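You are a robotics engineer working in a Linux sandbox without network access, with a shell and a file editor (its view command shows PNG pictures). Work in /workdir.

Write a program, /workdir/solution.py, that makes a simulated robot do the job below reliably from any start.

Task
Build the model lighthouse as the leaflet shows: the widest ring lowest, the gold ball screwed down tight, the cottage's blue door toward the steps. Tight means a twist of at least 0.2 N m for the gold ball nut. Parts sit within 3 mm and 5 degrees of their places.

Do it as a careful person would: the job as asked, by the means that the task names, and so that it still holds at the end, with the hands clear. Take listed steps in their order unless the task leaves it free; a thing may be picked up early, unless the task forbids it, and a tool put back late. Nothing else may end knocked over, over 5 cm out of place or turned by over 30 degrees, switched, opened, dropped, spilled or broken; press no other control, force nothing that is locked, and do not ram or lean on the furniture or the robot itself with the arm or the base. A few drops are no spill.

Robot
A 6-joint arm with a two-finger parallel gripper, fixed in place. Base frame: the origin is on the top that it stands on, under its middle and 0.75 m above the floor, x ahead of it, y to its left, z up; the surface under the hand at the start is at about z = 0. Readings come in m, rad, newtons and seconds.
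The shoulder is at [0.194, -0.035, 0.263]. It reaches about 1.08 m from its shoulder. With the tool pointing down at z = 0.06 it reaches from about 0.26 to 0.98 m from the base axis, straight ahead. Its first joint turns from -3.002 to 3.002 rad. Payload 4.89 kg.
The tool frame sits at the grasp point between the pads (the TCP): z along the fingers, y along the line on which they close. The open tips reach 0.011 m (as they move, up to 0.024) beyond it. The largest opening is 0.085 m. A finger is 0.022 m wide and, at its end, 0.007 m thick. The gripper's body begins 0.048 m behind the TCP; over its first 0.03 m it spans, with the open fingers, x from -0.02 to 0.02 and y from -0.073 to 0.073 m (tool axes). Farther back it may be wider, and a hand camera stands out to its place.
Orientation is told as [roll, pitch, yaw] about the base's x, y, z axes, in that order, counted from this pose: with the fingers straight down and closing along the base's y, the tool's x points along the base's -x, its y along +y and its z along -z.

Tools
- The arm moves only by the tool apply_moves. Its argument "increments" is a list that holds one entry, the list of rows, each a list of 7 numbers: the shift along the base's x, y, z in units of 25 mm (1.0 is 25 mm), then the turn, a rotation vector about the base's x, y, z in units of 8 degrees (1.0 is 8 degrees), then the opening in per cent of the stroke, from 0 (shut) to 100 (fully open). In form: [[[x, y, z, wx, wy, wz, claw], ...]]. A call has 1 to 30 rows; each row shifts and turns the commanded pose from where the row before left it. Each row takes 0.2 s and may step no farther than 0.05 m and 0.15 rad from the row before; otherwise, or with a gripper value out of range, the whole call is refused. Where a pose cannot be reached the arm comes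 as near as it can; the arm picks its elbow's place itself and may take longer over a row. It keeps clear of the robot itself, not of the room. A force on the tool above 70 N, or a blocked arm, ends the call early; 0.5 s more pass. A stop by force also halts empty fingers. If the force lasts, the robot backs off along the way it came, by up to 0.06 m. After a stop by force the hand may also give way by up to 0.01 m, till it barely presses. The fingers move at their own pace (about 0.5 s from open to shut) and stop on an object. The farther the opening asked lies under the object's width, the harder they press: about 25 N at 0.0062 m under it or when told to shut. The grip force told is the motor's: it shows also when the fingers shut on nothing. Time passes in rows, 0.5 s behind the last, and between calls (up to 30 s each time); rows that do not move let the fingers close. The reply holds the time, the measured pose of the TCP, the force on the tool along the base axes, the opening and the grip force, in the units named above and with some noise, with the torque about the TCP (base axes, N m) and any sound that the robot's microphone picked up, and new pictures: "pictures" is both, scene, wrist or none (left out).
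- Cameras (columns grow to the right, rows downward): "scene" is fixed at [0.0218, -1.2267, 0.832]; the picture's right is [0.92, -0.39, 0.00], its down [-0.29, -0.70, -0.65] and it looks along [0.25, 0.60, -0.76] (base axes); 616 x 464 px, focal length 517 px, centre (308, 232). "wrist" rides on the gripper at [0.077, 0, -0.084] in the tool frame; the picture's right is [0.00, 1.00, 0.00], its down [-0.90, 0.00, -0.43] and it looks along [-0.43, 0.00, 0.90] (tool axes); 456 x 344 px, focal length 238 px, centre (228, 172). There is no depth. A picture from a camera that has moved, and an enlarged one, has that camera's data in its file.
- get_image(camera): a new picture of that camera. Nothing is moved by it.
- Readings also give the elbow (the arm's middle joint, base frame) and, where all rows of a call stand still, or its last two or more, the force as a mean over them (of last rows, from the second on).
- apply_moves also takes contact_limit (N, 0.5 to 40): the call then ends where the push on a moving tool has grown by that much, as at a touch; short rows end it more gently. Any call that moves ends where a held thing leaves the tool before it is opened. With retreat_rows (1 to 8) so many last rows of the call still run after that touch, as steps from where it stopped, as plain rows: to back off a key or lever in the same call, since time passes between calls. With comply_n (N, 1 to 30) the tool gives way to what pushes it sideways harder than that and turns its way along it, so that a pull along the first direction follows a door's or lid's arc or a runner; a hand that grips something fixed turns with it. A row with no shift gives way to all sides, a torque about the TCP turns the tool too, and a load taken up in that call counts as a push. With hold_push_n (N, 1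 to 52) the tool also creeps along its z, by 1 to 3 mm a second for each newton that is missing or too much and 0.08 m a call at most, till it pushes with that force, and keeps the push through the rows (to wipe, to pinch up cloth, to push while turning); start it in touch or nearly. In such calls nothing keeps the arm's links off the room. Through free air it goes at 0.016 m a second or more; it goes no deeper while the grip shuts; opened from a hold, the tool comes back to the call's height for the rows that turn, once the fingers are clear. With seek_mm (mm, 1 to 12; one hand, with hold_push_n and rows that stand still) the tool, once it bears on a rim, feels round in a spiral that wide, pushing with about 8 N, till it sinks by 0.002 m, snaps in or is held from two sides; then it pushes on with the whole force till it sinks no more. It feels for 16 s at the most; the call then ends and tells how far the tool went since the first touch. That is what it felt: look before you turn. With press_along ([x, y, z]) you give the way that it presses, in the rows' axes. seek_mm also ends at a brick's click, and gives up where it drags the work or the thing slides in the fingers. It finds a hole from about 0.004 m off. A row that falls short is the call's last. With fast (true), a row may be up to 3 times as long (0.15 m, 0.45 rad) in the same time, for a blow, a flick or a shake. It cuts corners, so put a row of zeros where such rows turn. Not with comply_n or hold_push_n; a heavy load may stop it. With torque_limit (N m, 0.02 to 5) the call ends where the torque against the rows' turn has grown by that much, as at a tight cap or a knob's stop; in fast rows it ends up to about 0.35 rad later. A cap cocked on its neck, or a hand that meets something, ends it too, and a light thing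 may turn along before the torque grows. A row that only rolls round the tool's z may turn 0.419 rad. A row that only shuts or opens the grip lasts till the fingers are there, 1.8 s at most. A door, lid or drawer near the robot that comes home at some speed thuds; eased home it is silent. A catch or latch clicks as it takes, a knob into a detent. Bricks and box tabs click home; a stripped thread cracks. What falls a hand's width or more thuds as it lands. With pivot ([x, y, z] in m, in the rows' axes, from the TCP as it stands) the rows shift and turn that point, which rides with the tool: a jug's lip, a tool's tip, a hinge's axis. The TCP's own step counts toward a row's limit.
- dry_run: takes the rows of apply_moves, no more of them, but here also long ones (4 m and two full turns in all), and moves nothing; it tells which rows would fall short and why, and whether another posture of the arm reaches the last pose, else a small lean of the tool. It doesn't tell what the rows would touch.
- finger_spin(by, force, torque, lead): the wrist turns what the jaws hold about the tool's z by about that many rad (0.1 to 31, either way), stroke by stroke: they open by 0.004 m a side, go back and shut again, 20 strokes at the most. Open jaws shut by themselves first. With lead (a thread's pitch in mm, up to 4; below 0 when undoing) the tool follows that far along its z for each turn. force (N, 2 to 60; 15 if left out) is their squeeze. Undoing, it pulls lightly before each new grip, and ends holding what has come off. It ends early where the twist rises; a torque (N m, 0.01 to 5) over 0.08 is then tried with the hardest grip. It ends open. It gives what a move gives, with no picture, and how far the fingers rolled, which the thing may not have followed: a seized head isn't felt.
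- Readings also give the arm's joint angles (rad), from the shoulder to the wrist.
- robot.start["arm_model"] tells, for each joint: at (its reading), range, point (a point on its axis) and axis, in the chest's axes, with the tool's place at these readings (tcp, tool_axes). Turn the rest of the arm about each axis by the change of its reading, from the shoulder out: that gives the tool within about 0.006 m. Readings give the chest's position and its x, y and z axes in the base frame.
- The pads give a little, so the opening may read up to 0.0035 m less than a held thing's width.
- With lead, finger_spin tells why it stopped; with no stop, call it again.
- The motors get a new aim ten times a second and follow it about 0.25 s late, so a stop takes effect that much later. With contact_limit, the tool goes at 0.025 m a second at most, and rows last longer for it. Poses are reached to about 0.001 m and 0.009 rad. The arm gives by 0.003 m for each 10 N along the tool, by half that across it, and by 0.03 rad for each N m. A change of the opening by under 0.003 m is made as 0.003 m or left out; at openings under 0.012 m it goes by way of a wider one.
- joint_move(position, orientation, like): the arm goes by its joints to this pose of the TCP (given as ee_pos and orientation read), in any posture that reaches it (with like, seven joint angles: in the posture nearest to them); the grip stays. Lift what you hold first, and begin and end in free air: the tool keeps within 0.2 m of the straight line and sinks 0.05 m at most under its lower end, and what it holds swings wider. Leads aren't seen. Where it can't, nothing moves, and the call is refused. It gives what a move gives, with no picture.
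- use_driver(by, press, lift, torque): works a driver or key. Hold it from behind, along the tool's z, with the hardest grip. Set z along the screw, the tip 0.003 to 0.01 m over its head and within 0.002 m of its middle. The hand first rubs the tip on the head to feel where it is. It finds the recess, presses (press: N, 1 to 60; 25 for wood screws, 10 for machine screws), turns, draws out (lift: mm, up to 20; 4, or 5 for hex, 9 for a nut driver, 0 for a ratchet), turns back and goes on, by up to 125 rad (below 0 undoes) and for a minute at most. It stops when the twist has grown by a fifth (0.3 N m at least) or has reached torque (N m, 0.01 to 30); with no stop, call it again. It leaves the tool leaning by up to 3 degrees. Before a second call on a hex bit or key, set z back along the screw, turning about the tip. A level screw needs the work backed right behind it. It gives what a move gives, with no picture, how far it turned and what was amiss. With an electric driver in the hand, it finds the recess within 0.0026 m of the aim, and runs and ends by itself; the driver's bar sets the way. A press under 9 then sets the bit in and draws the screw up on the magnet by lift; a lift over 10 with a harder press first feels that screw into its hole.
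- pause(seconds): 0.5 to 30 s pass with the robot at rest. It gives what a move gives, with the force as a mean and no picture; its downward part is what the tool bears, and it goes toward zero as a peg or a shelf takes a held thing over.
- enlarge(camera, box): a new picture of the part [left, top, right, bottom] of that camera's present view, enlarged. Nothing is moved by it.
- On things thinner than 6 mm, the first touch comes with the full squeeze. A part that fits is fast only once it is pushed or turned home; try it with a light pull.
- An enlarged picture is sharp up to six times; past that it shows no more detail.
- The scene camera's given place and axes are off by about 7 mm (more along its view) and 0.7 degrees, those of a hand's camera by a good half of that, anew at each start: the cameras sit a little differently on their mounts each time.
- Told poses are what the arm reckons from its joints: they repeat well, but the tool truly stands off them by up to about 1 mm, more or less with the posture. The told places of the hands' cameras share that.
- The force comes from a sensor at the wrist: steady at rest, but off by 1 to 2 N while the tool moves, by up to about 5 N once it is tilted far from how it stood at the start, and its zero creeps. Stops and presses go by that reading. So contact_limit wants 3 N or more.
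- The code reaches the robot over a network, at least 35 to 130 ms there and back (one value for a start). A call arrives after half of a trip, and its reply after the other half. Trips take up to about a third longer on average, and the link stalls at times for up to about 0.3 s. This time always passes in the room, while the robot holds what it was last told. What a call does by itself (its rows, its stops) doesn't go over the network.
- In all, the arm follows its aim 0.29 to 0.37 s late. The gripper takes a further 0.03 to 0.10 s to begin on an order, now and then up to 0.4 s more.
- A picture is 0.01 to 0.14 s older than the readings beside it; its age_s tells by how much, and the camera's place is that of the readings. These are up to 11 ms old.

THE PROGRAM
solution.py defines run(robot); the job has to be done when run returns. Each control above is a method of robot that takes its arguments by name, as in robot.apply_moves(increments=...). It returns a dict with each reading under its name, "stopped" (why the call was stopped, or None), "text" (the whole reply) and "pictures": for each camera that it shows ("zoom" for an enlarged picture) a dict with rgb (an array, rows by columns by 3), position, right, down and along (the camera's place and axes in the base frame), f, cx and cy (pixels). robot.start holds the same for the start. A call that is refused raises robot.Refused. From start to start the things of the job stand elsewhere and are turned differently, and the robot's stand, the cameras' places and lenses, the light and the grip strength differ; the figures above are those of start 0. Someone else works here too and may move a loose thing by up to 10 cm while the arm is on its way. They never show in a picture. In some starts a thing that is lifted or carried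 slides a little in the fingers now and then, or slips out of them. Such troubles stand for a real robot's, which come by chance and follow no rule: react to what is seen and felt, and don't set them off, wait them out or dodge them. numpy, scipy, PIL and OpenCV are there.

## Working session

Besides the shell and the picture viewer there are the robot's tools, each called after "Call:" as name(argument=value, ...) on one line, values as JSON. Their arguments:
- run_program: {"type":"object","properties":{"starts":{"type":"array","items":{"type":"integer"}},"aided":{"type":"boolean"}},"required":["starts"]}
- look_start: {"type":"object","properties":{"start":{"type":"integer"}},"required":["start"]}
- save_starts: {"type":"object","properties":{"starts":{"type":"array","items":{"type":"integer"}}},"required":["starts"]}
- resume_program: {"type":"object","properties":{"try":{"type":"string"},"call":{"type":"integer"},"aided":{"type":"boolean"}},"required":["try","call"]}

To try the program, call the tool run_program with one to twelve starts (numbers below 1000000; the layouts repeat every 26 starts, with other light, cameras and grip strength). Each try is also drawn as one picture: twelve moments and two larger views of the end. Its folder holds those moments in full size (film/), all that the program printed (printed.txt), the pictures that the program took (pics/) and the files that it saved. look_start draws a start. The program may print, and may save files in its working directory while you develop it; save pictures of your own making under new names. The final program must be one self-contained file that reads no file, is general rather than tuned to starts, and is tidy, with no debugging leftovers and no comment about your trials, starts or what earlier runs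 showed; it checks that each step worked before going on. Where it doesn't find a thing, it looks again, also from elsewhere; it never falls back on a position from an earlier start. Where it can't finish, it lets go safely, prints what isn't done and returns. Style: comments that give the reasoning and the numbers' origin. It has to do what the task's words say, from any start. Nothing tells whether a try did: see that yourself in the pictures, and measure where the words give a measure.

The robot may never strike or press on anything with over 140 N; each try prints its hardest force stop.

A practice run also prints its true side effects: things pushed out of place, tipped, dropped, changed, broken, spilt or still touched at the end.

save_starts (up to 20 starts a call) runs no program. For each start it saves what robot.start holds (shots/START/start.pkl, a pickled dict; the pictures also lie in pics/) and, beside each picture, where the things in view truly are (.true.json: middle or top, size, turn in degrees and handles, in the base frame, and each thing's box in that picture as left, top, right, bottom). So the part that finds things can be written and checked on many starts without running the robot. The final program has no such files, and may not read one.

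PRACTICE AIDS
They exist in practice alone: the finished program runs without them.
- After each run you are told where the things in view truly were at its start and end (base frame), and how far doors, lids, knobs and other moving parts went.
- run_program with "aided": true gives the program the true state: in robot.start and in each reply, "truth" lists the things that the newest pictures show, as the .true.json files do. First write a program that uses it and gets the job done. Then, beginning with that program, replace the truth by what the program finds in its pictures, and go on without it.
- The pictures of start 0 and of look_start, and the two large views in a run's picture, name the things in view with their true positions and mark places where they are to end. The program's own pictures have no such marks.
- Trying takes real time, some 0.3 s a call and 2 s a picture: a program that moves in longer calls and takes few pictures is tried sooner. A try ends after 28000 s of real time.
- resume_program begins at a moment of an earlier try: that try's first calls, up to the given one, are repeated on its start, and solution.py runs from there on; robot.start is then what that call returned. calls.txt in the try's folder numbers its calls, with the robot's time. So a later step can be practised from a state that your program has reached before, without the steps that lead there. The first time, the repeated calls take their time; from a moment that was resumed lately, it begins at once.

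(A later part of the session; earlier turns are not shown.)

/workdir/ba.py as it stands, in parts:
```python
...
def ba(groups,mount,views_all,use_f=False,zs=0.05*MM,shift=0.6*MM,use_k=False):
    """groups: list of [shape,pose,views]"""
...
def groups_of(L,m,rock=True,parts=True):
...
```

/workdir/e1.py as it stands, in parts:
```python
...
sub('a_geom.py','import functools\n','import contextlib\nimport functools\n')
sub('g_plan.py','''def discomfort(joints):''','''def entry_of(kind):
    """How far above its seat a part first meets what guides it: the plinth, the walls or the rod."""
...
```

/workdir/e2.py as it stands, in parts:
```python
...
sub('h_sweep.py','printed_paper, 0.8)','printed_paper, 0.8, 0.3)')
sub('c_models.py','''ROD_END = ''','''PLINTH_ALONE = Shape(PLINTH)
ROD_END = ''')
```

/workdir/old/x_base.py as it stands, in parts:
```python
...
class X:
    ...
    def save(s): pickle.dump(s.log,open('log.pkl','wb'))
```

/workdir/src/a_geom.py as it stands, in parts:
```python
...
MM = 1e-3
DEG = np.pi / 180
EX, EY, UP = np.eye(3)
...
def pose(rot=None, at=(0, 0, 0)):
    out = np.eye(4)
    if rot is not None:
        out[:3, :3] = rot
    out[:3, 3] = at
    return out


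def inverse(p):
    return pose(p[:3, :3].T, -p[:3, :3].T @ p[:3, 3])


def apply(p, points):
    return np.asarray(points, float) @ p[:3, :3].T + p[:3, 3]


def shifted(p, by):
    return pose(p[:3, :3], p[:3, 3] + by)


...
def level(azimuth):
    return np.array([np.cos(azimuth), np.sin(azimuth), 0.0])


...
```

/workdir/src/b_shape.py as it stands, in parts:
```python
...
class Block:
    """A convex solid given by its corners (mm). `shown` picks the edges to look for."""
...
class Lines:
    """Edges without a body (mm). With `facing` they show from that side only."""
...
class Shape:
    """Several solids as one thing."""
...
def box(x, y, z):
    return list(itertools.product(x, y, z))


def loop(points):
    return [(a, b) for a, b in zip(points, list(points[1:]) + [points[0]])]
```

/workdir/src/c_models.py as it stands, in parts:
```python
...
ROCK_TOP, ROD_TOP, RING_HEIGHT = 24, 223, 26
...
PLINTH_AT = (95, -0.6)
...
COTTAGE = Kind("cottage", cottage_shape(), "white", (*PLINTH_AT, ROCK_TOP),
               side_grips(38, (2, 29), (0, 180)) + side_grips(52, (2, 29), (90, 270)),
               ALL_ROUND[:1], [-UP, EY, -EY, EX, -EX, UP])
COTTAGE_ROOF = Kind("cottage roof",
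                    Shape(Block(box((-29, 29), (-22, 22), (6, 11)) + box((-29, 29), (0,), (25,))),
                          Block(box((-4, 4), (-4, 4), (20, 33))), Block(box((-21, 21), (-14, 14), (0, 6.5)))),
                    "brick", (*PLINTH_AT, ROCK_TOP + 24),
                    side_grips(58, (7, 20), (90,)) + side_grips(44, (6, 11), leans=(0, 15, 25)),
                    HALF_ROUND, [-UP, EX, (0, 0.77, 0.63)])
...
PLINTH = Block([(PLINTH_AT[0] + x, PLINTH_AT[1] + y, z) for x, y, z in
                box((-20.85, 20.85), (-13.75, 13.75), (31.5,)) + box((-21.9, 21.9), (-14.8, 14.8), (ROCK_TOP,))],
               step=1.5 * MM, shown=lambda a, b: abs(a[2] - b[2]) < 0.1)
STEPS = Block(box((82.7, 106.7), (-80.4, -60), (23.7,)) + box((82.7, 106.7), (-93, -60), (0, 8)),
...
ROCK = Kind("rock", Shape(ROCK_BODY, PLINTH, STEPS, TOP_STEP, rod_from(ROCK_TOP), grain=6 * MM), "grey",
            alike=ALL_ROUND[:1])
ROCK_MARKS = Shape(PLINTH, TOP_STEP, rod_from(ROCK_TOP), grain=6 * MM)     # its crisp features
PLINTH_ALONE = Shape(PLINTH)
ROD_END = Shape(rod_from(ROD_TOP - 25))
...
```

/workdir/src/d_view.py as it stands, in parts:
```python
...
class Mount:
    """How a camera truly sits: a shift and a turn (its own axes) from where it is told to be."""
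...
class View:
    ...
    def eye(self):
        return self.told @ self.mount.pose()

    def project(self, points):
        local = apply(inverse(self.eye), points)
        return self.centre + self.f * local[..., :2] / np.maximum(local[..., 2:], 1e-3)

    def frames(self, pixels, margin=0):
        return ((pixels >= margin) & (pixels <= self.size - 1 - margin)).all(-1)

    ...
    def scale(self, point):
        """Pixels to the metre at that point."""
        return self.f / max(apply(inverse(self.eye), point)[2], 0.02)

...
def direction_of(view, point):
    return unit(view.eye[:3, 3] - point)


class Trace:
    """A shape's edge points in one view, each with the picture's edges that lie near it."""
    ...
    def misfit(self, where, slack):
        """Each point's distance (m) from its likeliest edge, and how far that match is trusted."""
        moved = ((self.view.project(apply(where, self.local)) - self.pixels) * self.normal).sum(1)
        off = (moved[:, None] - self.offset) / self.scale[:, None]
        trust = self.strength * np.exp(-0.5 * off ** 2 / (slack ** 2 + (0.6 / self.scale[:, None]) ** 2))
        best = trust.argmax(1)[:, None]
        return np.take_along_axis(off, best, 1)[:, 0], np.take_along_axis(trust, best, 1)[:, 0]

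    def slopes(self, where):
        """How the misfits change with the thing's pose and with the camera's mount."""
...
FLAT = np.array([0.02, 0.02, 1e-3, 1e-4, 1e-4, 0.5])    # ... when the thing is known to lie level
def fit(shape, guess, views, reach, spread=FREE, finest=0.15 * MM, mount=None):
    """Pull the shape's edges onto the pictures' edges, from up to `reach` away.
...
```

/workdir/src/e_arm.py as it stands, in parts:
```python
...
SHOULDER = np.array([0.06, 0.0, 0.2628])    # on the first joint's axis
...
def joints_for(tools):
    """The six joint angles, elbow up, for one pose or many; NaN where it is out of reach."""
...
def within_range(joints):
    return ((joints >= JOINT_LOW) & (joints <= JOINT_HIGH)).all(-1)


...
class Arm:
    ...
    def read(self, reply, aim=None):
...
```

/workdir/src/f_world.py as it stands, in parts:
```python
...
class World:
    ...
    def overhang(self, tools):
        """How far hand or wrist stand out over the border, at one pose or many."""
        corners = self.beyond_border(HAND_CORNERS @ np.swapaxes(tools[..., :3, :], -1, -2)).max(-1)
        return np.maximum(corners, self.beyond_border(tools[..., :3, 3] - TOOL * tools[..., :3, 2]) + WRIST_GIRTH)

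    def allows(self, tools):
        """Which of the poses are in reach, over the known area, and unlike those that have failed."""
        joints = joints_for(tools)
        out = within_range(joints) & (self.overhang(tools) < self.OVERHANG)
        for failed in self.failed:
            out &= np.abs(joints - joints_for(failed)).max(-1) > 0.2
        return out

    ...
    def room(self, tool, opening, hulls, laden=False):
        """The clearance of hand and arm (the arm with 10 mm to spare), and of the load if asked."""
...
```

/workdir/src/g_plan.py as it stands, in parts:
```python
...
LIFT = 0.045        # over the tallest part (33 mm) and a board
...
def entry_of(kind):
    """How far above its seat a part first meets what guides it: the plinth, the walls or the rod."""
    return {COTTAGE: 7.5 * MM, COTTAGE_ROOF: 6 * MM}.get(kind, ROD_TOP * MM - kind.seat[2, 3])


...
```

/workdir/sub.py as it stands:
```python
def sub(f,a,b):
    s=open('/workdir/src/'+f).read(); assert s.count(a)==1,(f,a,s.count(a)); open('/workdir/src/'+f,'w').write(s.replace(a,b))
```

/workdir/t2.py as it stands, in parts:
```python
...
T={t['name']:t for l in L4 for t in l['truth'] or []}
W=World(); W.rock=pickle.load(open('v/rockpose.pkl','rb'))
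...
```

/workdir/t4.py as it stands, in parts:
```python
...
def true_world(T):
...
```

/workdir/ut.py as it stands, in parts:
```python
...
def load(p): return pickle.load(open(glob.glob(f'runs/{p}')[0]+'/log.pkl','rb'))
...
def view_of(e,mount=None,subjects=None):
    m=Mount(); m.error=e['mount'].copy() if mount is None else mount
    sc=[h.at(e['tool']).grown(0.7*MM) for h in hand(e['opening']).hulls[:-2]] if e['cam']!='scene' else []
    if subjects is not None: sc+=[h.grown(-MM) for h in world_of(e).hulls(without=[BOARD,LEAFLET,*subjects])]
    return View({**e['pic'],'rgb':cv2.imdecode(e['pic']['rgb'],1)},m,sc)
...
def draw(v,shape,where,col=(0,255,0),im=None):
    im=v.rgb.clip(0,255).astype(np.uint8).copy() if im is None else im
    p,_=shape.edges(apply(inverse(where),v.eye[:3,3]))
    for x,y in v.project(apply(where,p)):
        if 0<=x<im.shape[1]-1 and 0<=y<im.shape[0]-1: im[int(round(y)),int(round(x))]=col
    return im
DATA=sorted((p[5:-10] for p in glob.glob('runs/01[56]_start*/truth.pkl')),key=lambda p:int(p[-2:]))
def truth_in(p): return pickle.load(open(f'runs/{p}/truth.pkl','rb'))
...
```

```bash
cd /workdir && cat > ba2.py <<'EOF'
exec(open('ba.py').read().split("if __name__")[0])
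def plinth(z,a,b): return Shape(Lines(loop([(PLINTH_AT[0]+x,PLINTH_AT[1]+y,z) for x,y in ((a,b),(-a,b),(-a,-b),(a,-b))]),step=1.5*MM),Block(box((90,91),(0,1),(20,21)),shown=lambda a,b:False))
ims=[]
for p in sys.argv[1:]:
    L=load(p); m=Mount(); m.error=L['log'][-1]['mount'].copy(); G=groups_of(L,m,rock=False)
    ba(G,m,[v for g in G for v in g[2]]); print(p,np.round(m.error*1e3,1))
    R=next(e['rock'] for e in L['log'] if 'search' in e['stack']).copy(); R[2,3]=0
    def V(e,sub):
        v=view_of(e,subjects=sub); v.mount=m; return v
    cal=[e for e in L['log'] if 'calibrate' in e['stack']]
    pl=[cal[i] for i in (0,3,4,7,8)]; tips=[cal[i] for i in (2,6,10)]
    sights=[e for e in L['log'] if 'sight' in e['stack']]
    sp=np.array([.01,.01,.01,1e-4,1e-4,.1])
    def show(name,shape,es):
        f=fit(shape,R,[V(e,[ROCK]) for e in es],3*MM,sp); print('  ',name,'%.2f'%f.score,np.round(apply(f.pose,shape.middle)-apply(R,shape.middle),4)*1e3,'shifts z',np.round(f.shifts[:,2]*1e3,1)); return f
    f=show('plinth cal',PLINTH_ALONE,pl); show('plinth top',plinth(31.5,20.85,13.75),pl); show('tips',ROD_END,tips)
    f=show('plinth sight',PLINTH_ALONE,sights[:2]); 
    for e,s in zip(sights[:2],f.shifts): ims.append(draw(V(e,[ROCK]),PLINTH_ALONE,shifted(f.pose,s)))
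    show('plinth top sight',plinth(31.5,20.85,13.75),sights[:2])
    for i in range(4,min(len(sights),10),2): f=show('rod sight',ROD_END,sights[i:i+2])
    if len(sights)>6: ims+=[draw(V(e,[ROCK]),ROD_END,shifted(f.pose,s)) for e,s in zip(sights[i:i+2],f.shifts)]
from PIL import Image
Image.fromarray(np.vstack([np.hstack(ims[i:i+3]) for i in (0,3)])).save('v/a.png')
EOF
OMP_NUM_THREADS=1 timeout 500 python3 ba2.py 017_start81 017_start78 017_start79 017_start90
```

```text
017_start81 [-1.2 -1.6 -4.  -1.2 -2.2 -6.1]
   plinth cal 0.68 [ 0.3 -0.5 -2.5] shifts z [-0.7 -0.2 -1.5  0.2  2.2]
   plinth top 0.73 [ 0.8  1.3 -0.3] shifts z [ 1.4 -0.9 -1.8 -0.5  1.9]
   tips 0.00 [0. 0. 0.] shifts z [0. 0. 0.]
   plinth sight 0.67 [ 0.9 -0.9 -0.9] shifts z [ 2.1 -2.1]
   plinth top sight 0.74 [-0.1  0.8  3.7] shifts z [ 0.6 -0.6]
   rod sight 0.67 [ 0.4 -1.3 -1.5] shifts z [-0.4  0.3]
   rod sight 0.74 [ 1.3  1.1 -1.1] shifts z [-0.5  0.5]
   rod sight 0.67 [ 1.  -1.4 -1.4] shifts z [-0.4  0.4]
017_start78 [ 3.8 -1.2  0.4  4.1 -5.7  8.2]
   plinth cal 0.59 [ 0.1 -0.  -3.6] shifts z [-1.5 -0.1  1.8 -0.7  0.5]
   plinth top 0.73 [-0.3  4.8  6.4] shifts z [ 1.3 -0.6 -1.3 -0.5  1.2]
   tips 0.51 [ 6.2  3.4 -4.1] shifts z [ 0.  0. -0.]
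   plinth sight 0.75 [0.4 1.9 1.1] shifts z [ 0. -0.]
   plinth top sight 0.81 [1.1 1.1 6.4] shifts z [-0.1  0.1]
017_start79 [-1.6 -0.   2.7 -1.  -2.5  0.5]
   plinth cal 0.77 [ 0.5  0.6 -2. ] shifts z [-0.5  1.4 -2.1  2.6 -1.4]
   plinth top 0.82 [-0.6 -0.2 -2.7] shifts z [-2.8 -0.1 -1.5  4.4 -0.1]
   tips 0.00 [0. 0. 0.] shifts z [0. 0. 0.]
   plinth sight 0.73 [-0.  -0.1 -0.1] shifts z [ 2.1 -2.1]
   plinth top sight 0.88 [0.3 0.6 1.7] shifts z [ 0.4 -0.4]
017_start90 [-0.7  0.9 -1.7 -1.5 -3.4 -4.4]
   plinth cal 0.81 [-0.2 -0.4 -4.5] shifts z [-1.7  0.7  1.2  0.7 -0.9]
   plinth top 0.80 [-0.1 -0.3 -3.5] shifts z [-1.5 -0.2  0.8  2.  -1.1]
   tips 0.69 [ 2.3  4.6 -4.1] shifts z [ 0.  0. -0.]
   plinth sight 0.66 [ 0.5 -0.9 -1.3] shifts z [ 2. -2.]
   plinth top sight 0.73 [ 0.3 -0.4 -1.3] shifts z [ 1.8 -1.8]
```

View /workdir/v/a.png

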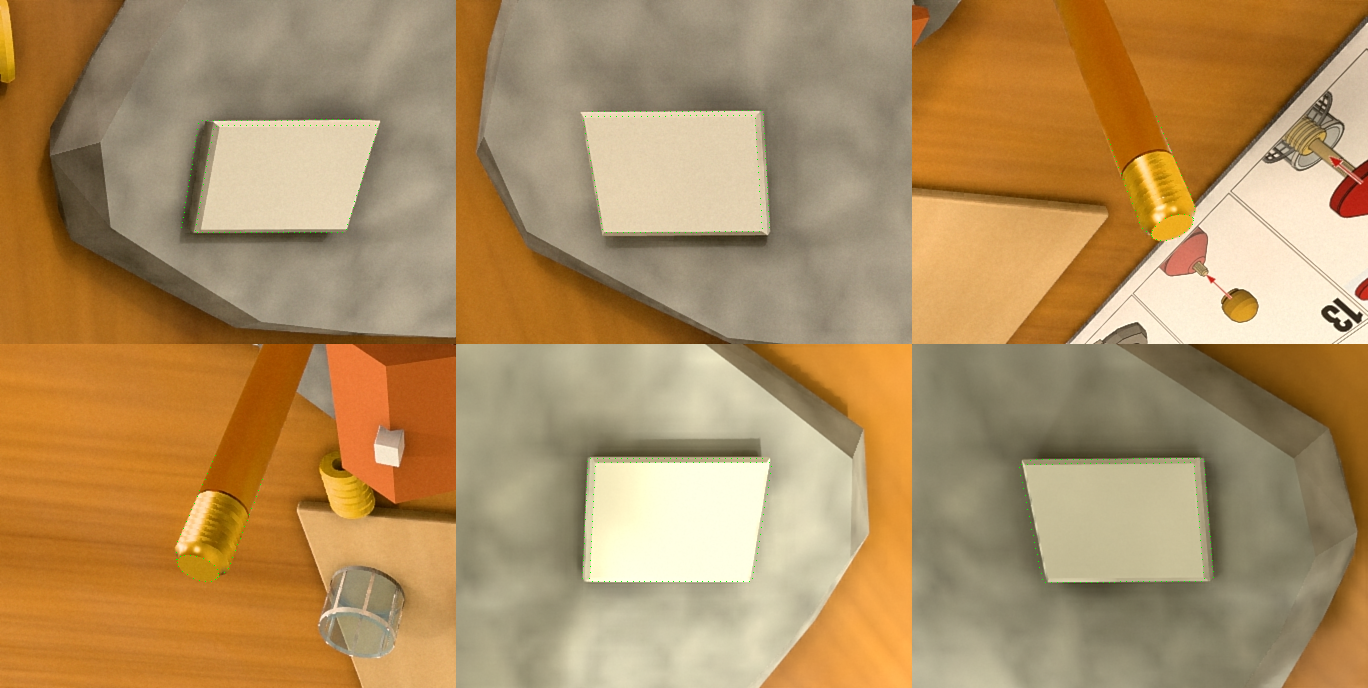

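```bash
cd /workdir && cat > ba3.py <<'EOF'
exec(open('ba.py').read().split("if __name__")[0])
from PIL import Image
ims=[]
for p in ['017_start81','017_start90']:
    L=load(p)
    es=[e for e in L['log'] if 'sight' in e['stack']][:2]+[[e for e in L['log'] if 'calibrate' in e['stack']][3]]
    R=es[0]['rock']
    for e in es:
        v=view_of(e); c=v.project(apply(R,PLINTH_ALONE.middle)).astype(int)
        im=v.rgb.astype(np.uint8)[max(c[1]-110,0):,max(c[0]-115,0):][:220,:230]
        im=np.pad(im,((0,220-im.shape[0]),(0,230-im.shape[1]),(0,0)))
        ims.append(cv2.resize(im,None,fx=2.5,fy=2.5,interpolation=cv2.INTER_CUBIC)); print(direction_of(v,apply(R,PLINTH_ALONE.middle))@R[:3,:3],v.scale(apply(R,PLINTH_ALONE.middle)))
Image.fromarray(np.vstack([np.hstack(ims[i:i+3]) for i in (0,3)])).save('v/a.png')
EOF
OMP_NUM_THREADS=1 timeout 500 python3 ba3.py
```

```text
[ 0.484 -0.111  0.868] 3569.605233693309
[-0.252 -0.081  0.964] 3906.7577100869503
[-0.352  0.299  0.887] 3892.271589177264
[0.094 0.484 0.87 ] 3537.61371112227
[ 0.101 -0.481  0.871] 3571.6036541573617
[ 0.069 -0.459  0.886] 3906.2576130767748
```

View /workdir/v/a.png

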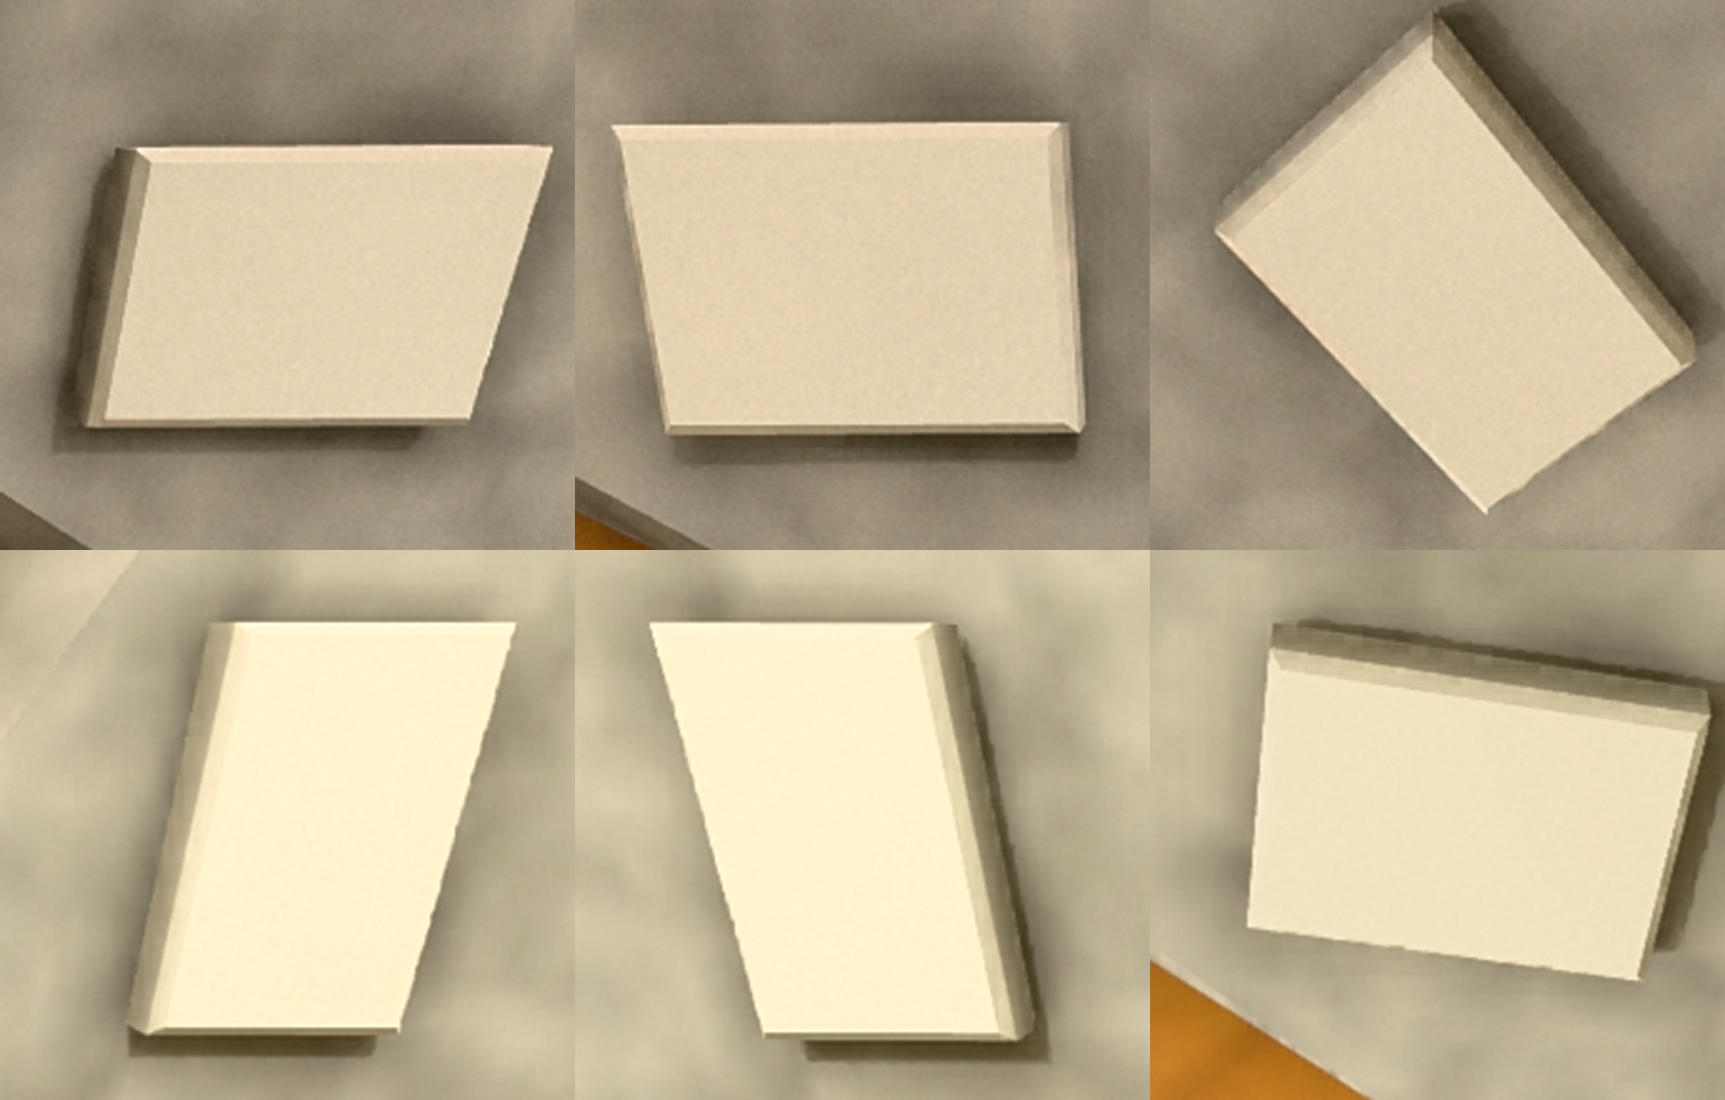

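```bash
cd /workdir && cat > ba4.py <<'EOF'
exec(open('ba.py').read().split("if __name__")[0])
def plinth(th):
    a,b,h1,h2,c=th
    return Shape(Block([(PLINTH_AT[0]+x,PLINTH_AT[1]+y,z) for x,y,z in box((-a+c,a-c),(-b+c,b-c),(h2,))+box((-a,a),(-b,b),(24,h1))],step=1.5*MM,shown=lambda p,q:abs(p[2]-q[2])<0.1 and p[2]>24.5))
def dloc(th,loc):
    a,b,h1,h2,c=th; q=loc/MM-[*PLINTH_AT,0]; top=np.abs(q[:,2]-h2)<0.01; onx=np.abs(np.abs(q[:,0])-(a-c*top))<0.01
    D=np.zeros((len(q),5,3)); sx=np.sign(q[:,0])*onx; sy=np.sign(q[:,1])*~onx
    D[:,0,0]=sx; D[:,1,1]=sy; D[:,2,2]=~top&(q[:,2]>24.5); D[:,3,2]=top; D[:,4,0]=-sx*top; D[:,4,1]=-sy*top
    return D
runs=[]
for p in ['017_start81','017_start78','017_start79','017_start90']:
    L=load(p); m=Mount(); m.error=L['log'][-1]['mount'].copy(); G=groups_of(L,m,rock=False); ba(G,m,[v for g in G for v in g[2]])
    R=next(e['rock'] for e in L['log'] if 'search' in e['stack']).copy(); R[2,3]=0
    cal=[e for e in L['log'] if 'calibrate' in e['stack']]
    es=[e for e in cal if abs(view_of(e).scale(apply(R,PLINTH_ALONE.middle))*0.08/344-0.9)<0.3 and view_of(e).frames(view_of(e).project(apply(R,PLINTH_ALONE.middle)),100)]+[e for e in L['log'] if 'sight' in e['stack']][:2]
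    vs=[view_of(e,subjects=[ROCK]) for e in es]
    for v in vs: v.mount=m
    print(p,len(vs)); runs.append([m,R,vs,np.zeros((len(vs),3)),G])
th=np.array([21.6,14.6,float(sys.argv[1]),float(sys.argv[2]),1.2])
for slack in np.array([1.5,1,0.6,0.4,0.25,0.2,0.15,0.15,0.15])*MM:
    S=plinth(th); HH=np.eye(5)/(2*MM)**2; bb=np.zeros(5); keep=[]; sc=[]
    for r in runs:
        m,R,vs,sh,G=r; f=fit(S,R,vs,max(2*slack,0.6*MM),np.array([.01,.01,1e-5,1e-4,1e-4,.1]),finest=slack); r[1]=R=f.pose; sh=r[3]=f.shifts; sc.append(f.score)
        N=11+3*len(vs); sig=np.r_[[1]*5,.01,.01,1e-5,1e-4,1e-4,.1,[0.6*MM]*(3*len(vs))]
        H=np.diag(sig**-2.); b=np.r_[np.zeros(11),sh.ravel()]/sig**2
        for k,v in enumerate(vs):
            P=shifted(R,sh[k]); t=Trace(v,S,P,2.5*slack); off,tr=t.misfit(P,slack); bp,_=t.slopes(P)
            A=np.zeros((len(off),N)); A[:,:5]=np.einsum('nkj,nj->nk',dloc(th,t.local)@R[:3,:3].T,bp[:,:3]); A[:,5:11]=bp; A[:,11+3*k:14+3*k]=bp[:,:3]
            w=tr*min(1,60/len(off))/((slack/2)**2+(0.3/t.scale)**2); H+=A.T@(A*w[:,None]); b+=A.T@(off*w)
        X=np.linalg.solve(H[5:,5:],np.c_[H[5:,:5],b[5:]]); HH+=H[:5,:5]-H[:5,5:]@X[:,:5]; bb+=b[:5]-H[:5,5:]@X[:,5]
    th=th-np.linalg.solve(HH,bb)/MM; print(np.round(th,2),np.round(np.sqrt(np.diag(np.linalg.inv(HH)))/MM,2),np.round(sc,2),np.round(np.vstack([r[3] for r in runs]).std(0)*1e3,2))
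for r in runs: print(np.round(r[3]*1e3,1).T)
EOF
OMP_NUM_THREADS=1 timeout 500 python3 ba4.py 29 31 > v/o1.txt & cd /workdir; OMP_NUM_THREADS=1 timeout 500 python3 ba4.py 30.5 32 | head -13; wait; cat v/o1.txt
```

```text
017_start81 7
017_start78 7
017_start79 7
017_start90 7
[21.56 14.62 29.31 30.79  0.71] [0.04 0.03 0.25 0.25 0.04] [0.94 0.92 0.97 0.97] [0.52 0.53 0.26]
[21.57 14.6  29.17 30.58  0.6 ] [0.03 0.03 0.24 0.24 0.03] [0.93 0.92 0.96 0.96] [0.37 0.31 0.45]
[21.52 14.54 29.08 30.67  0.57] [0.03 0.02 0.23 0.23 0.02] [0.89 0.86 0.91 0.92] [0.4  0.26 0.82]
[21.37 14.46 28.92 30.97  0.59] [0.02 0.02 0.22 0.22 0.01] [0.8  0.77 0.84 0.86] [0.47 0.38 0.97]
[21.25 14.36 29.01 31.46  0.61] [0.02 0.02 0.22 0.22 0.01] [0.71 0.68 0.79 0.8 ] [0.53 0.46 1.07]
[21.22 14.36 29.01 31.49  0.63] [1.15 1.15 2.   0.22 1.15] [0.77 0.68 0.87 0.76] [0.6  0.69 1.55]
[21.23 14.36 28.35 31.02  0.67] [0.02 0.01 0.22 0.21 0.01] [0.65 0.6  0.74 0.69] [0.46 0.36 0.82]
[21.24 14.36 28.53 31.22  0.71] [0.02 0.01 0.22 0.21 0.01] [0.66 0.57 0.77 0.73] [0.43 0.34 0.73]
[21.27 14.37 28.58 31.19  0.75] [0.02 0.01 0.22 0.21 0.01] [0.66 0.57 0.76 0.75] [0.41 0.35 0.73]
017_start81 7
017_start78 7
017_start79 7
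017_start90 7
[21.55 14.65 29.03 30.74  0.74] [0.04 0.03 0.26 0.25 0.04] [0.95 0.93 0.97 0.97] [0.42 0.35 0.26]
[21.55 14.6  29.   30.6   0.64] [0.03 0.03 0.24 0.24 0.03] [0.93 0.91 0.96 0.96] [0.37 0.24 0.44]
[21.48 14.55 29.07 30.88  0.64] [0.03 0.02 0.23 0.23 0.02] [0.88 0.85 0.91 0.92] [0.4  0.27 0.76]
[21.37 14.48 29.11 31.34  0.7 ] [0.02 0.02 0.22 0.22 0.01] [0.81 0.76 0.85 0.86] [0.44 0.38 0.91]
[21.34 14.44 29.05 31.48  0.78] [0.02 0.02 0.22 0.22 0.01] [0.72 0.67 0.8  0.81] [0.39 0.4  0.92]
[21.37 14.47 28.82 31.23  0.85] [0.02 0.01 0.22 0.22 0.01] [0.69 0.64 0.79 0.79] [0.35 0.37 0.8 ]
[21.39 14.51 28.97 31.29  0.91] [0.02 0.01 0.21 0.21 0.01] [0.67 0.61 0.76 0.77] [0.39 0.39 0.92]
[21.42 14.55 28.99 31.22  0.97] [0.02 0.01 0.22 0.21 0.01] [0.68 0.58 0.8  0.76] [0.39 0.39 0.94]
[21.49 14.59 28.95 31.07  1.02] [0.02 0.01 0.21 0.21 0.01] [0.7  0.59 0.81 0.76] [0.42 0.4  1.03]
[[-0.1  0.4  0.2  0.5 -0.4 -0.4 -0.1]
 [ 0.1  0.7  0.6 -0.1 -0.8 -0.4 -0.1]
 [-0.9  0.7  0.5  1.2  0.8  0.3  0.1]]
[[ 0.4  0.2 -0.   0.2 -1.   0.1  0.2]
 [ 0.   0.5 -0.4 -0.2  0.1  0.3 -0.3]
 [-0.8  1.2 -0.6 -0.1  1.7  1.4  0.7]]
[[-0.  -0.2  0.2  0.2 -0.4  0.3 -0.1]
 [-0.1  0.1 -0.   0.3 -0.6  0.2  0.1]
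 [-0.3  0.6  0.6 -0.6  1.  -0.4  0.4]]
[[-0.1  0.1  0.8 -0.9 -0.6  0.7 -0. ]
 [-0.5  0.2  0.5 -0.2 -0.4  0.9 -0.4]
 [-2.   0.   2.6 -1.4  0.2 -1.6 -0.7]]
```

```bash
cd /workdir && cat > e3.py <<'EOF'
s=open('ba4.py').read()
s=s.replace("def dloc","""_pl=plinth
def plinth(th):
    S=_pl(th); B=S.solids[0]
    def edges(eye):
        f=B.sides@np.append(eye,1)>0; top=B.points[:,2]>th[3]*MM-1e-5
        seen=np.where(top,f[:,0]!=f[:,1],f.any(1)); return B.points[seen],B.tangents[seen]
    B.edges=edges; return S
def dloc""").replace("HH=np.eye(5)/(2*MM)**2","HH=np.diag([1,1,1,1,1e6])/(2*MM)**2").replace("float(sys.argv[2]),1.2","float(sys.argv[2]),float(sys.argv[3])")
open('ba5.py','w').write(s)
EOF
python3 e3.py; OMP_NUM_THREADS=1 timeout 500 python3 ba5.py 29 31 1.2 > v/o1.txt & cd /workdir; OMP_NUM_THREADS=1 timeout 500 python3 ba5.py 30 32 1.5 | sed -n 9,13p; wait; cat v/o1.txt
```

```text
[21.58 14.6  29.36 31.38  1.5 ] [0.02 0.01 0.22 0.23 0.  ] [0.85 0.83 0.96 0.95] [0.41 0.37 0.78]
[21.58 14.6  29.37 31.35  1.5 ] [0.02 0.01 0.21 0.23 0.  ] [0.84 0.82 0.95 0.94] [0.41 0.37 0.8 ]
[21.62 14.61 29.29 31.2   1.5 ] [0.02 0.01 0.21 0.22 0.  ] [0.83 0.8  0.94 0.93] [0.41 0.33 0.57]
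[21.63 14.61 29.25 30.96  1.5 ] [0.02 0.01 0.21 0.23 0.  ] [0.83 0.8  0.94 0.94] [0.4  0.32 0.56]
[21.62 14.61 29.27 30.96  1.5 ] [0.02 0.01 0.21 2.   0.  ] [0.82 0.81 0.94 0.93] [0.4  0.33 0.56]
017_start81 7
017_start78 7
017_start79 7
017_start90 7
[21.48 14.57 29.1  31.18  1.2 ] [0.04 0.03 0.25 0.27 0.  ] [0.95 0.96 0.99 0.99] [0.44 0.33 0.34]
[21.51 14.6  29.11 31.13  1.2 ] [0.03 0.02 0.24 0.25 0.  ] [0.96 0.94 0.99 0.99] [0.36 0.34 0.45]
[21.54 14.61 29.05 31.05  1.2 ] [0.02 0.02 0.23 0.23 0.  ] [0.94 0.89 0.98 0.98] [0.39 0.34 0.71]
[21.55 14.6  29.3  31.28  1.2 ] [0.02 0.01 0.22 0.22 0.  ] [0.91 0.86 0.97 0.97] [0.43 0.36 0.79]
[21.55 14.61 29.3  31.25  1.2 ] [0.02 0.01 0.22 0.22 0.  ] [0.85 0.83 0.96 0.95] [0.44 0.4  0.9 ]
[21.55 14.6  29.31 31.22  1.2 ] [0.02 0.01 0.21 0.22 0.  ] [0.84 0.82 0.95 0.94] [0.44 0.41 0.92]
[21.56 14.6  29.35 31.16  1.2 ] [0.02 0.01 0.21 0.21 0.  ] [0.83 0.8  0.94 0.93] [0.42 0.38 0.88]
[21.61 14.61 29.25 30.88  1.2 ] [0.02 0.01 0.21 0.22 0.  ] [0.83 0.8  0.94 0.93] [0.42 0.34 0.64]
[21.61 14.6  29.38 30.94  1.2 ] [0.02 0.01 0.21 0.22 0.  ] [0.83 0.8  0.94 0.87] [0.36 0.32 0.57]
[[-0.2  0.1  0.3  0.4 -0.3 -0.4 -0. ]
 [ 0.2  0.3  0.4 -0.4 -0.5 -0.3  0.4]
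 [-0.4 -0.4  0.7  0.5  0.2  0.4  0.4]]
[[ 0.4 -0.3 -0.3  0.6 -0.8  0.6 -0.3]
 [ 0.1 -0.5  0.2 -0.6  0.3  0.2  0.3]
 [-0.1 -0.6  0.1 -0.3  0.1  1.5 -0.1]]
[[-0.2 -0.4 -0.1  0.3 -0.3  0.4  0.3]
 [-0.4 -0.2 -0.1  0.2  0.   0.2  0.3]
 [-0.6 -0.2 -0.1 -0.4 -0.7 -0.3  0.5]]
[[ 0.4 -0.3 -0.3 -0.1  0.2  0.2 -0.1]
 [ 0.  -0.1 -0.1 -0.3  0.4  0.4 -0.4]
 [ 0.3 -0.2  1.3  0.6  0.4 -1.1  0.1]]
```

```bash
cd /workdir && cat > e4.py <<'EOF'
from sub import sub
sub('c_models.py','''                box((-20.85, 20.85), (-13.75, 13.75), (31.5,)) + box((-21.9, 21.9), (-14.8, 14.8), (ROCK_TOP,))],
               step=1.5 * MM, shown=lambda a, b: abs(a[2] - b[2]) < 0.1)''','''                box((-20.4, 20.4), (-13.4, 13.4), (31,)) + box((-21.6, 21.6), (-14.6, 14.6), (ROCK_TOP, 29.3))],
               step=1.5 * MM, shown=lambda a, b: abs(a[2] - 29.3) + abs(b[2] - 29.3) < 0.1)   # under its chamfer''')
sub('g_plan.py','COTTAGE: 7.5 * MM','COTTAGE: 7 * MM')
EOF
python3 e4.py; cat > ba6.py <<'EOF'
exec(open('ba.py').read().split("if __name__")[0])
from PIL import Image
p='017_start81'
L=load(p); m=Mount(); m.error=L['log'][-1]['mount'].copy(); G=groups_of(L,m,rock=False); ba(G,m,[v for g in G for v in g[2]])
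R=next(e['rock'] for e in L['log'] if 'search' in e['stack']).copy(); R[2,3]=0
sights=[e for e in L['log'] if 'sight' in e['stack']][4:]; ims=[]
for i in (0,2,6):
    vs=[view_of(e,subjects=[ROCK]) for e in sights[i:i+2]]
    for v in vs: v.mount=m
    f=fit(ROD_END,R,vs,3*MM,np.array([.01,.01,.01,1e-4,1e-4,.1])); print(f.pose[:3,3]-R[:3,3])
    for v,s in zip(vs,f.shifts):
        P=shifted(f.pose,s); c=v.project(apply(P,[0,0,0.216])).astype(int); k=4
        im=cv2.resize(v.rgb.astype(np.uint8),None,fx=k,fy=k,interpolation=cv2.INTER_CUBIC)
        pts,_=ROD_END.edges(apply(inverse(P),v.eye[:3,3]))
        for x,y in (v.project(apply(P,pts))+.5)*k-.5: cv2.circle(im,(int(x),int(y)),2,(0,255,0),-1)
        for z in (207,209,211):
            for x,y in (v.project(apply(P,[4*MM*level(a)+z*MM*UP for a in np.arange(0,6.28,.3)]))+.5)*k-.5: cv2.circle(im,(int(x),int(y)),1,(0,0,255),-1)
        im=np.pad(im,((300,300),(300,300),(0,0))); ims.append(im[c[1]*k+50:c[1]*k+550,c[0]*k+50:c[0]*k+550])
Image.fromarray(np.vstack([np.hstack(ims[i::2]) for i in (0,1)])).save('v/a.png')
EOF
OMP_NUM_THREADS=1 timeout 500 python3 ba6.py
```

```text
[ 0.    -0.001 -0.002]
[ 0.001  0.001 -0.001]
[ 0.001 -0.     0.   ]
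```

View /workdir/v/a.png

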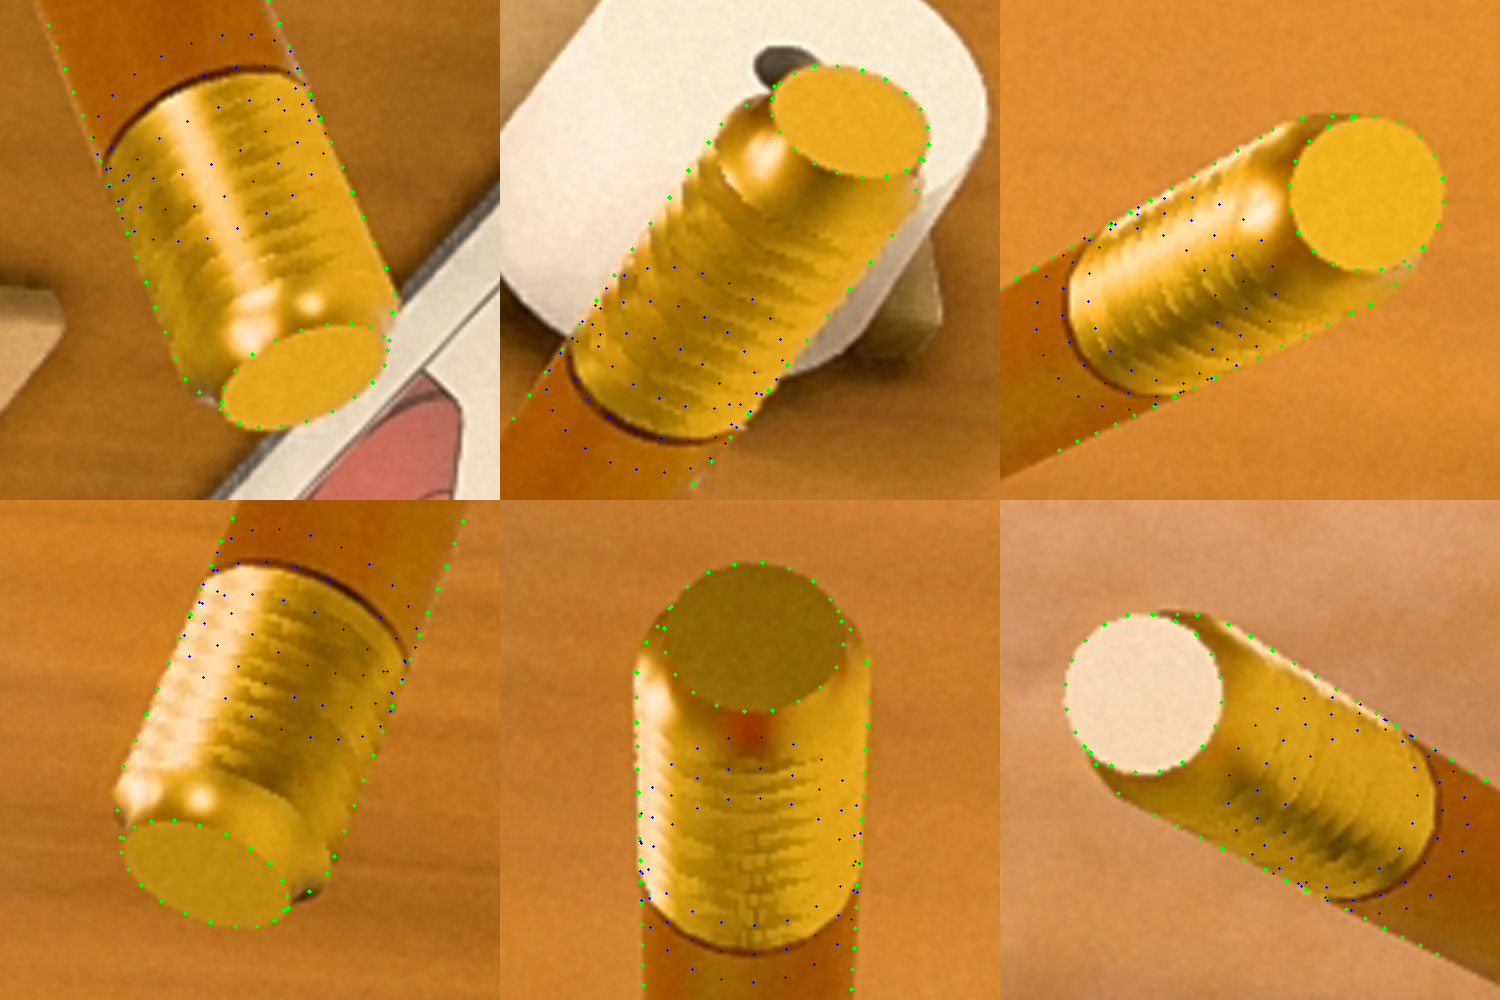

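```bash
cd /workdir && cat > ba7.py <<'EOF'
exec(open('ba.py').read().split("if __name__")[0])
def calviews(L,m):
    cal=[e for e in L['log'] if 'calibrate' in e['stack']]
    vs=[view_of(e,subjects=[ROCK]) for e in cal]
    for v in vs: v.mount=m
    return cal[0]['rock'],[vs[i] for i in (1,5,9)],[vs[i] for i in (0,3,4,7,8)],[vs[i] for i in (2,6,10)]
for p in ['017_start81','017_start78','017_start79','017_start90']+DATA[:8]:
    L=load(p)
    if p[:3]=='017':
        m=Mount(); m.error=L['log'][-1]['mount'].copy(); G=groups_of(L,m,rock=False); ba(G,m,[v for g in G for v in g[2]]); print(p,'parts',np.round(m.error*1e3,1))
    m=Mount(); R,whole,pl,tips=calviews(L,m)
    f=fit(ROCK.shape,R,whole,12*MM,FLAT,0.8*MM,m); m0=m.error.copy()
    f=fit(ROCK_MARKS,f.pose,pl+tips,2.5*MM,FLAT,mount=m)
    print('   marks',np.round(m.error*1e3,1),'%.2f'%f.score,'z %.1f'%(f.pose[2,3]*1e3),'shift z',np.round(f.shifts[:,2]*1e3,1),np.round(f.shifts.std(0)*1e3,2))
    P=f.pose.copy(); P[2,3]=0
    g=fit(PLINTH_ALONE,P,pl,2.5*MM,FLAT*[1,1,.01,1,1,1],mount=m)
    t=fit(ROD_END,g.pose,tips,4*MM,np.array([.01,.01,.01,1e-4,1e-4,.1]))
    print('   plinth',np.round(m.error*1e3,1),'%.2f'%g.score,'tip %.2f'%t.score,np.round((inverse(g.pose)@t.pose)[:3,3]*1e3,1))
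EOF
OMP_NUM_THREADS=1 timeout 550 python3 ba7.py
```

```text
017_start81 parts [-1.2 -1.6 -4.  -1.2 -2.2 -6.1]
   marks [-1.5 -1.6 -5.1 -2.6 -2.6 -0.5] 0.79 z 0.8 shift z [-0.2 -0.5 -0.1  0.6  0.9 -0.2 -1.2  0. ] [0.54 0.5  0.62]
   plinth [-1.5 -3.7 -4.3 -8.8 -1.6 -0.4] 0.92 tip 0.00 [0. 0. 0.]
017_start78 parts [ 3.8 -1.2  0.4  4.1 -5.7  8.2]
   marks [ 3.9 -0.7 -0.1  5.  -6.6  5.8] 0.76 z 0.6 shift z [-0.2  0.9  0.1 -0.3 -0.1 -0.2 -0.4 -0.5] [0.42 0.4  0.41]
   plinth [ 3.4 -3.5  0.4 -2.6 -4.1  3.8] 0.88 tip 0.51 [-16.9   6.9 -12.4]
017_start79 parts [-1.6 -0.   2.7 -1.  -2.5  0.5]
   marks [-2.1 -0.3  1.5 -3.5 -2.4 -1.3] 0.80 z 0.6 shift z [-0.5 -0.1  0.6  0.  -0.5  0.8 -0.9 -0. ] [0.59 0.6  0.53]
   plinth [-2.4 -1.4  2.  -6.6 -0.7  2.2] 0.95 tip 0.00 [0. 0. 0.]
017_start90 parts [-0.7  0.9 -1.7 -1.5 -3.4 -4.4]
   marks [-1.6 -0.5 -1.7 -7.1 -1.1 -1.6] 0.84 z 0.0 shift z [ 0.9 -0.4  0.7 -0.2 -0.   0.9 -0.  -2. ] [0.75 0.47 0.9 ]
   plinth [-1.6  0.5 -2.  -4.2 -1.7 -3.7] 0.93 tip 0.68 [ 2.4 -3.8 -3.8]
   marks [-3.6  2.9 -7.6  2.4  3.9  1.3] 0.76 z -1.7 shift z [-1.6  0.8  0.5  0.2  0.9 -0.9 -0.2 -0. ] [0.51 0.56 0.8 ]
   plinth [-3.8  2.  -9.4 -3.   5.6  0. ] 0.93 tip 0.90 [ 1.3 -0.4  0. ]
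   marks [ 2.5  2.7 -3.5  0.3  1.2  6.3] 0.78 z -1.1 shift z [-0.2  0.1  0.2  0.1 -0.3  0.5 -0.7 -0. ] [0.43 0.51 0.33]
   plinth [ 1.9  2.3 -4.5 -3.1  3.4  6.3] 0.95 tip 0.00 [0. 0. 0.]
   marks [-0.3 -3.2 -2.2 -8.7  5.3  0.7] 0.84 z -0.8 shift z [-1.3  1.4  0.1 -0.5 -0.1  0.3  0.  -0.2] [0.69 0.68 0.71]
   plinth [-1.3 -3.1 -3.5 -9.8  6.8  4.7] 0.94 tip 0.00 [0. 0. 0.]
   marks [-1.7 -5.2  4.3 -4.4  5.2  1.6] 0.74 z -0.0 shift z [ 0.3 -0.7 -0.1  0.1  0.5 -0.  -0.2  0. ] [0.32 0.59 0.34]
   plinth [-1.4 -6.3  4.3 -8.5  5.5  2.6] 0.91 tip 0.00 [0. 0. 0.]
   marks [1.  1.9 2.5 7.2 5.8 0.7] 0.86 z -0.4 shift z [-0.3  0.6 -0.3  1.1 -0.  -0.  -0.7 -0.5] [0.91 0.74 0.55]
   plinth [0.1 1.2 2.7 4.7 8.8 2.7] 0.89 tip 0.81 [0.6 1.1 0.1]
   marks [ 0.6 -5.4 -3.2 -2.5  6.1  2.2] 0.77 z 0.0 shift z [ 0.6  0.1  0.4 -0.3  0.7 -1.8  0.4 -0.1] [0.44 0.3  0.74]
   plinth [ 1.4 -6.  -3.  -4.1  3.9  1.9] 0.92 tip 0.00 [0. 0. 0.]
   marks [-2.8 -4.5 -4.7  0.2  2.6  1.8] 0.81 z -0.6 shift z [-2.   0.6 -0.3  0.2  2.9 -0.6 -1.1  0. ] [0.42 0.7  1.34]
   plinth [-1.4 -7.3 -4.5 -8.8  0.2  2.4] 0.84 tip 0.00 [0. 0. 0.]
   marks [-1.8  1.4 -8.1 -5.8  3.8  2.9] 0.73 z -1.1 shift z [-0.1 -0.5  0.6 -0.1  0.1  0.1 -0.2  0. ] [0.59 0.4  0.3 ]
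   plinth [-2.   1.2 -9.  -8.2  5.5  3.1] 0.90 tip 0.00 [0. 0. 0.]
```

```bash
cd /workdir && cat > t5.py <<'EOF'
exec(open('t4.py').read().split("if __name__")[0])
for p in DATA:
    if int(p[-2:])%26 not in (1,12,21): continue
    T=truth_in(p); W=true_world(T); k=COTTAGE_ROOF; del W.loose[COTTAGE]; W.built=[COTTAGE]
    print(p,T['cottage roof'],'leaflet',W.leaflet[:3,3],'dist',np.linalg.norm((W.loose[k][:3,3]-SHOULDER)[:2]))
    hulls=W.hulls(without=[k]); res={}
    for g in k.grips:
        lean=round(np.arctan2(-g.tool[2,0]*np.hypot(*g.tool[:2,2])/max(abs(g.tool[2,0]),1e-9),-g.tool[2,2])/DEG)
        for i,t in enumerate(W.loose[k]@k.alike@g.tool):
            up=shifted(t,LIFT*UP); j=joints_for(t)
            why='reach' if not(within_range(j) and within_range(joints_for(up))) else 'overh%.3f'%W.overhang(t) if not W.allows(t) else 'room%.1f'%(W.room(t,g.width+5*MM,hulls)*1e3)
            res.setdefault((round(g.width*1e3),lean,i),[]).append(why)
    for key,v in sorted(res.items()):
        if set(v)!={'reach'}: print('  ',key,sorted(set(v))[-3:])
EOF
OMP_NUM_THREADS=1 timeout 550 python3 t5.py
```

```text
015_start53 {'name': 'cottage roof', 'centre': [0.298, -0.937, 0.025], 'size': [0.058, 0.044, 0.033], 'yaw': -86.0, 'tilt': 0, 'foot_top_z': [0.008, 0.041]} leaflet [ 0.373 -0.835  0.   ] dist 0.9667538466434981
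   (44, 15, 0) ['room-8.2', 'room-9.0', 'room-9.4']
   (44, 25, 0) ['room-29.6', 'room-30.9', 'room-32.1']
016_start64 {'name': 'cottage roof', 'centre': [0.285, -0.952, 0.025], 'size': [0.058, 0.044, 0.033], 'yaw': 0.0, 'tilt': 0, 'foot_top_z': [0.008, 0.041]} leaflet [ 0.373 -0.835  0.   ] dist 0.9782274786571884
   (58, 15, 1) ['room-21.4', 'room-21.9', 'room-22.6']
   (58, 25, 1) ['room-34.7', 'room-35.3', 'room-36.0']
   (58, 35, 1) ['room-37.2', 'room-38.4', 'room-38.5']
   (58, 42, 1) ['room-36.0', 'room-37.1', 'room-37.2']
   (58, 50, 1) ['room-34.1', 'room-34.3', 'room-37.3']
   (58, 65, 1) ['room-53.8', 'room-54.4', 'room-55.8']
   (58, 90, 1) ['room-169.0', 'room-170.0', 'room-171.0']
016_start73 {'name': 'cottage roof', 'centre': [0.443, -0.92, 0.021], 'size': [0.058, 0.044, 0.033], 'yaw': 85.0, 'tilt': 30, 'foot_top_z': [-0.004, 0.046]} leaflet [ 0.473 -0.835  0.   ] dist 0.9965385090401676
   (44, -25, 0) ['room-16.2', 'room-17.3', 'room-18.6']
   (44, 25, 1) ['room-16.2', 'room-17.3', 'room-18.6']
```

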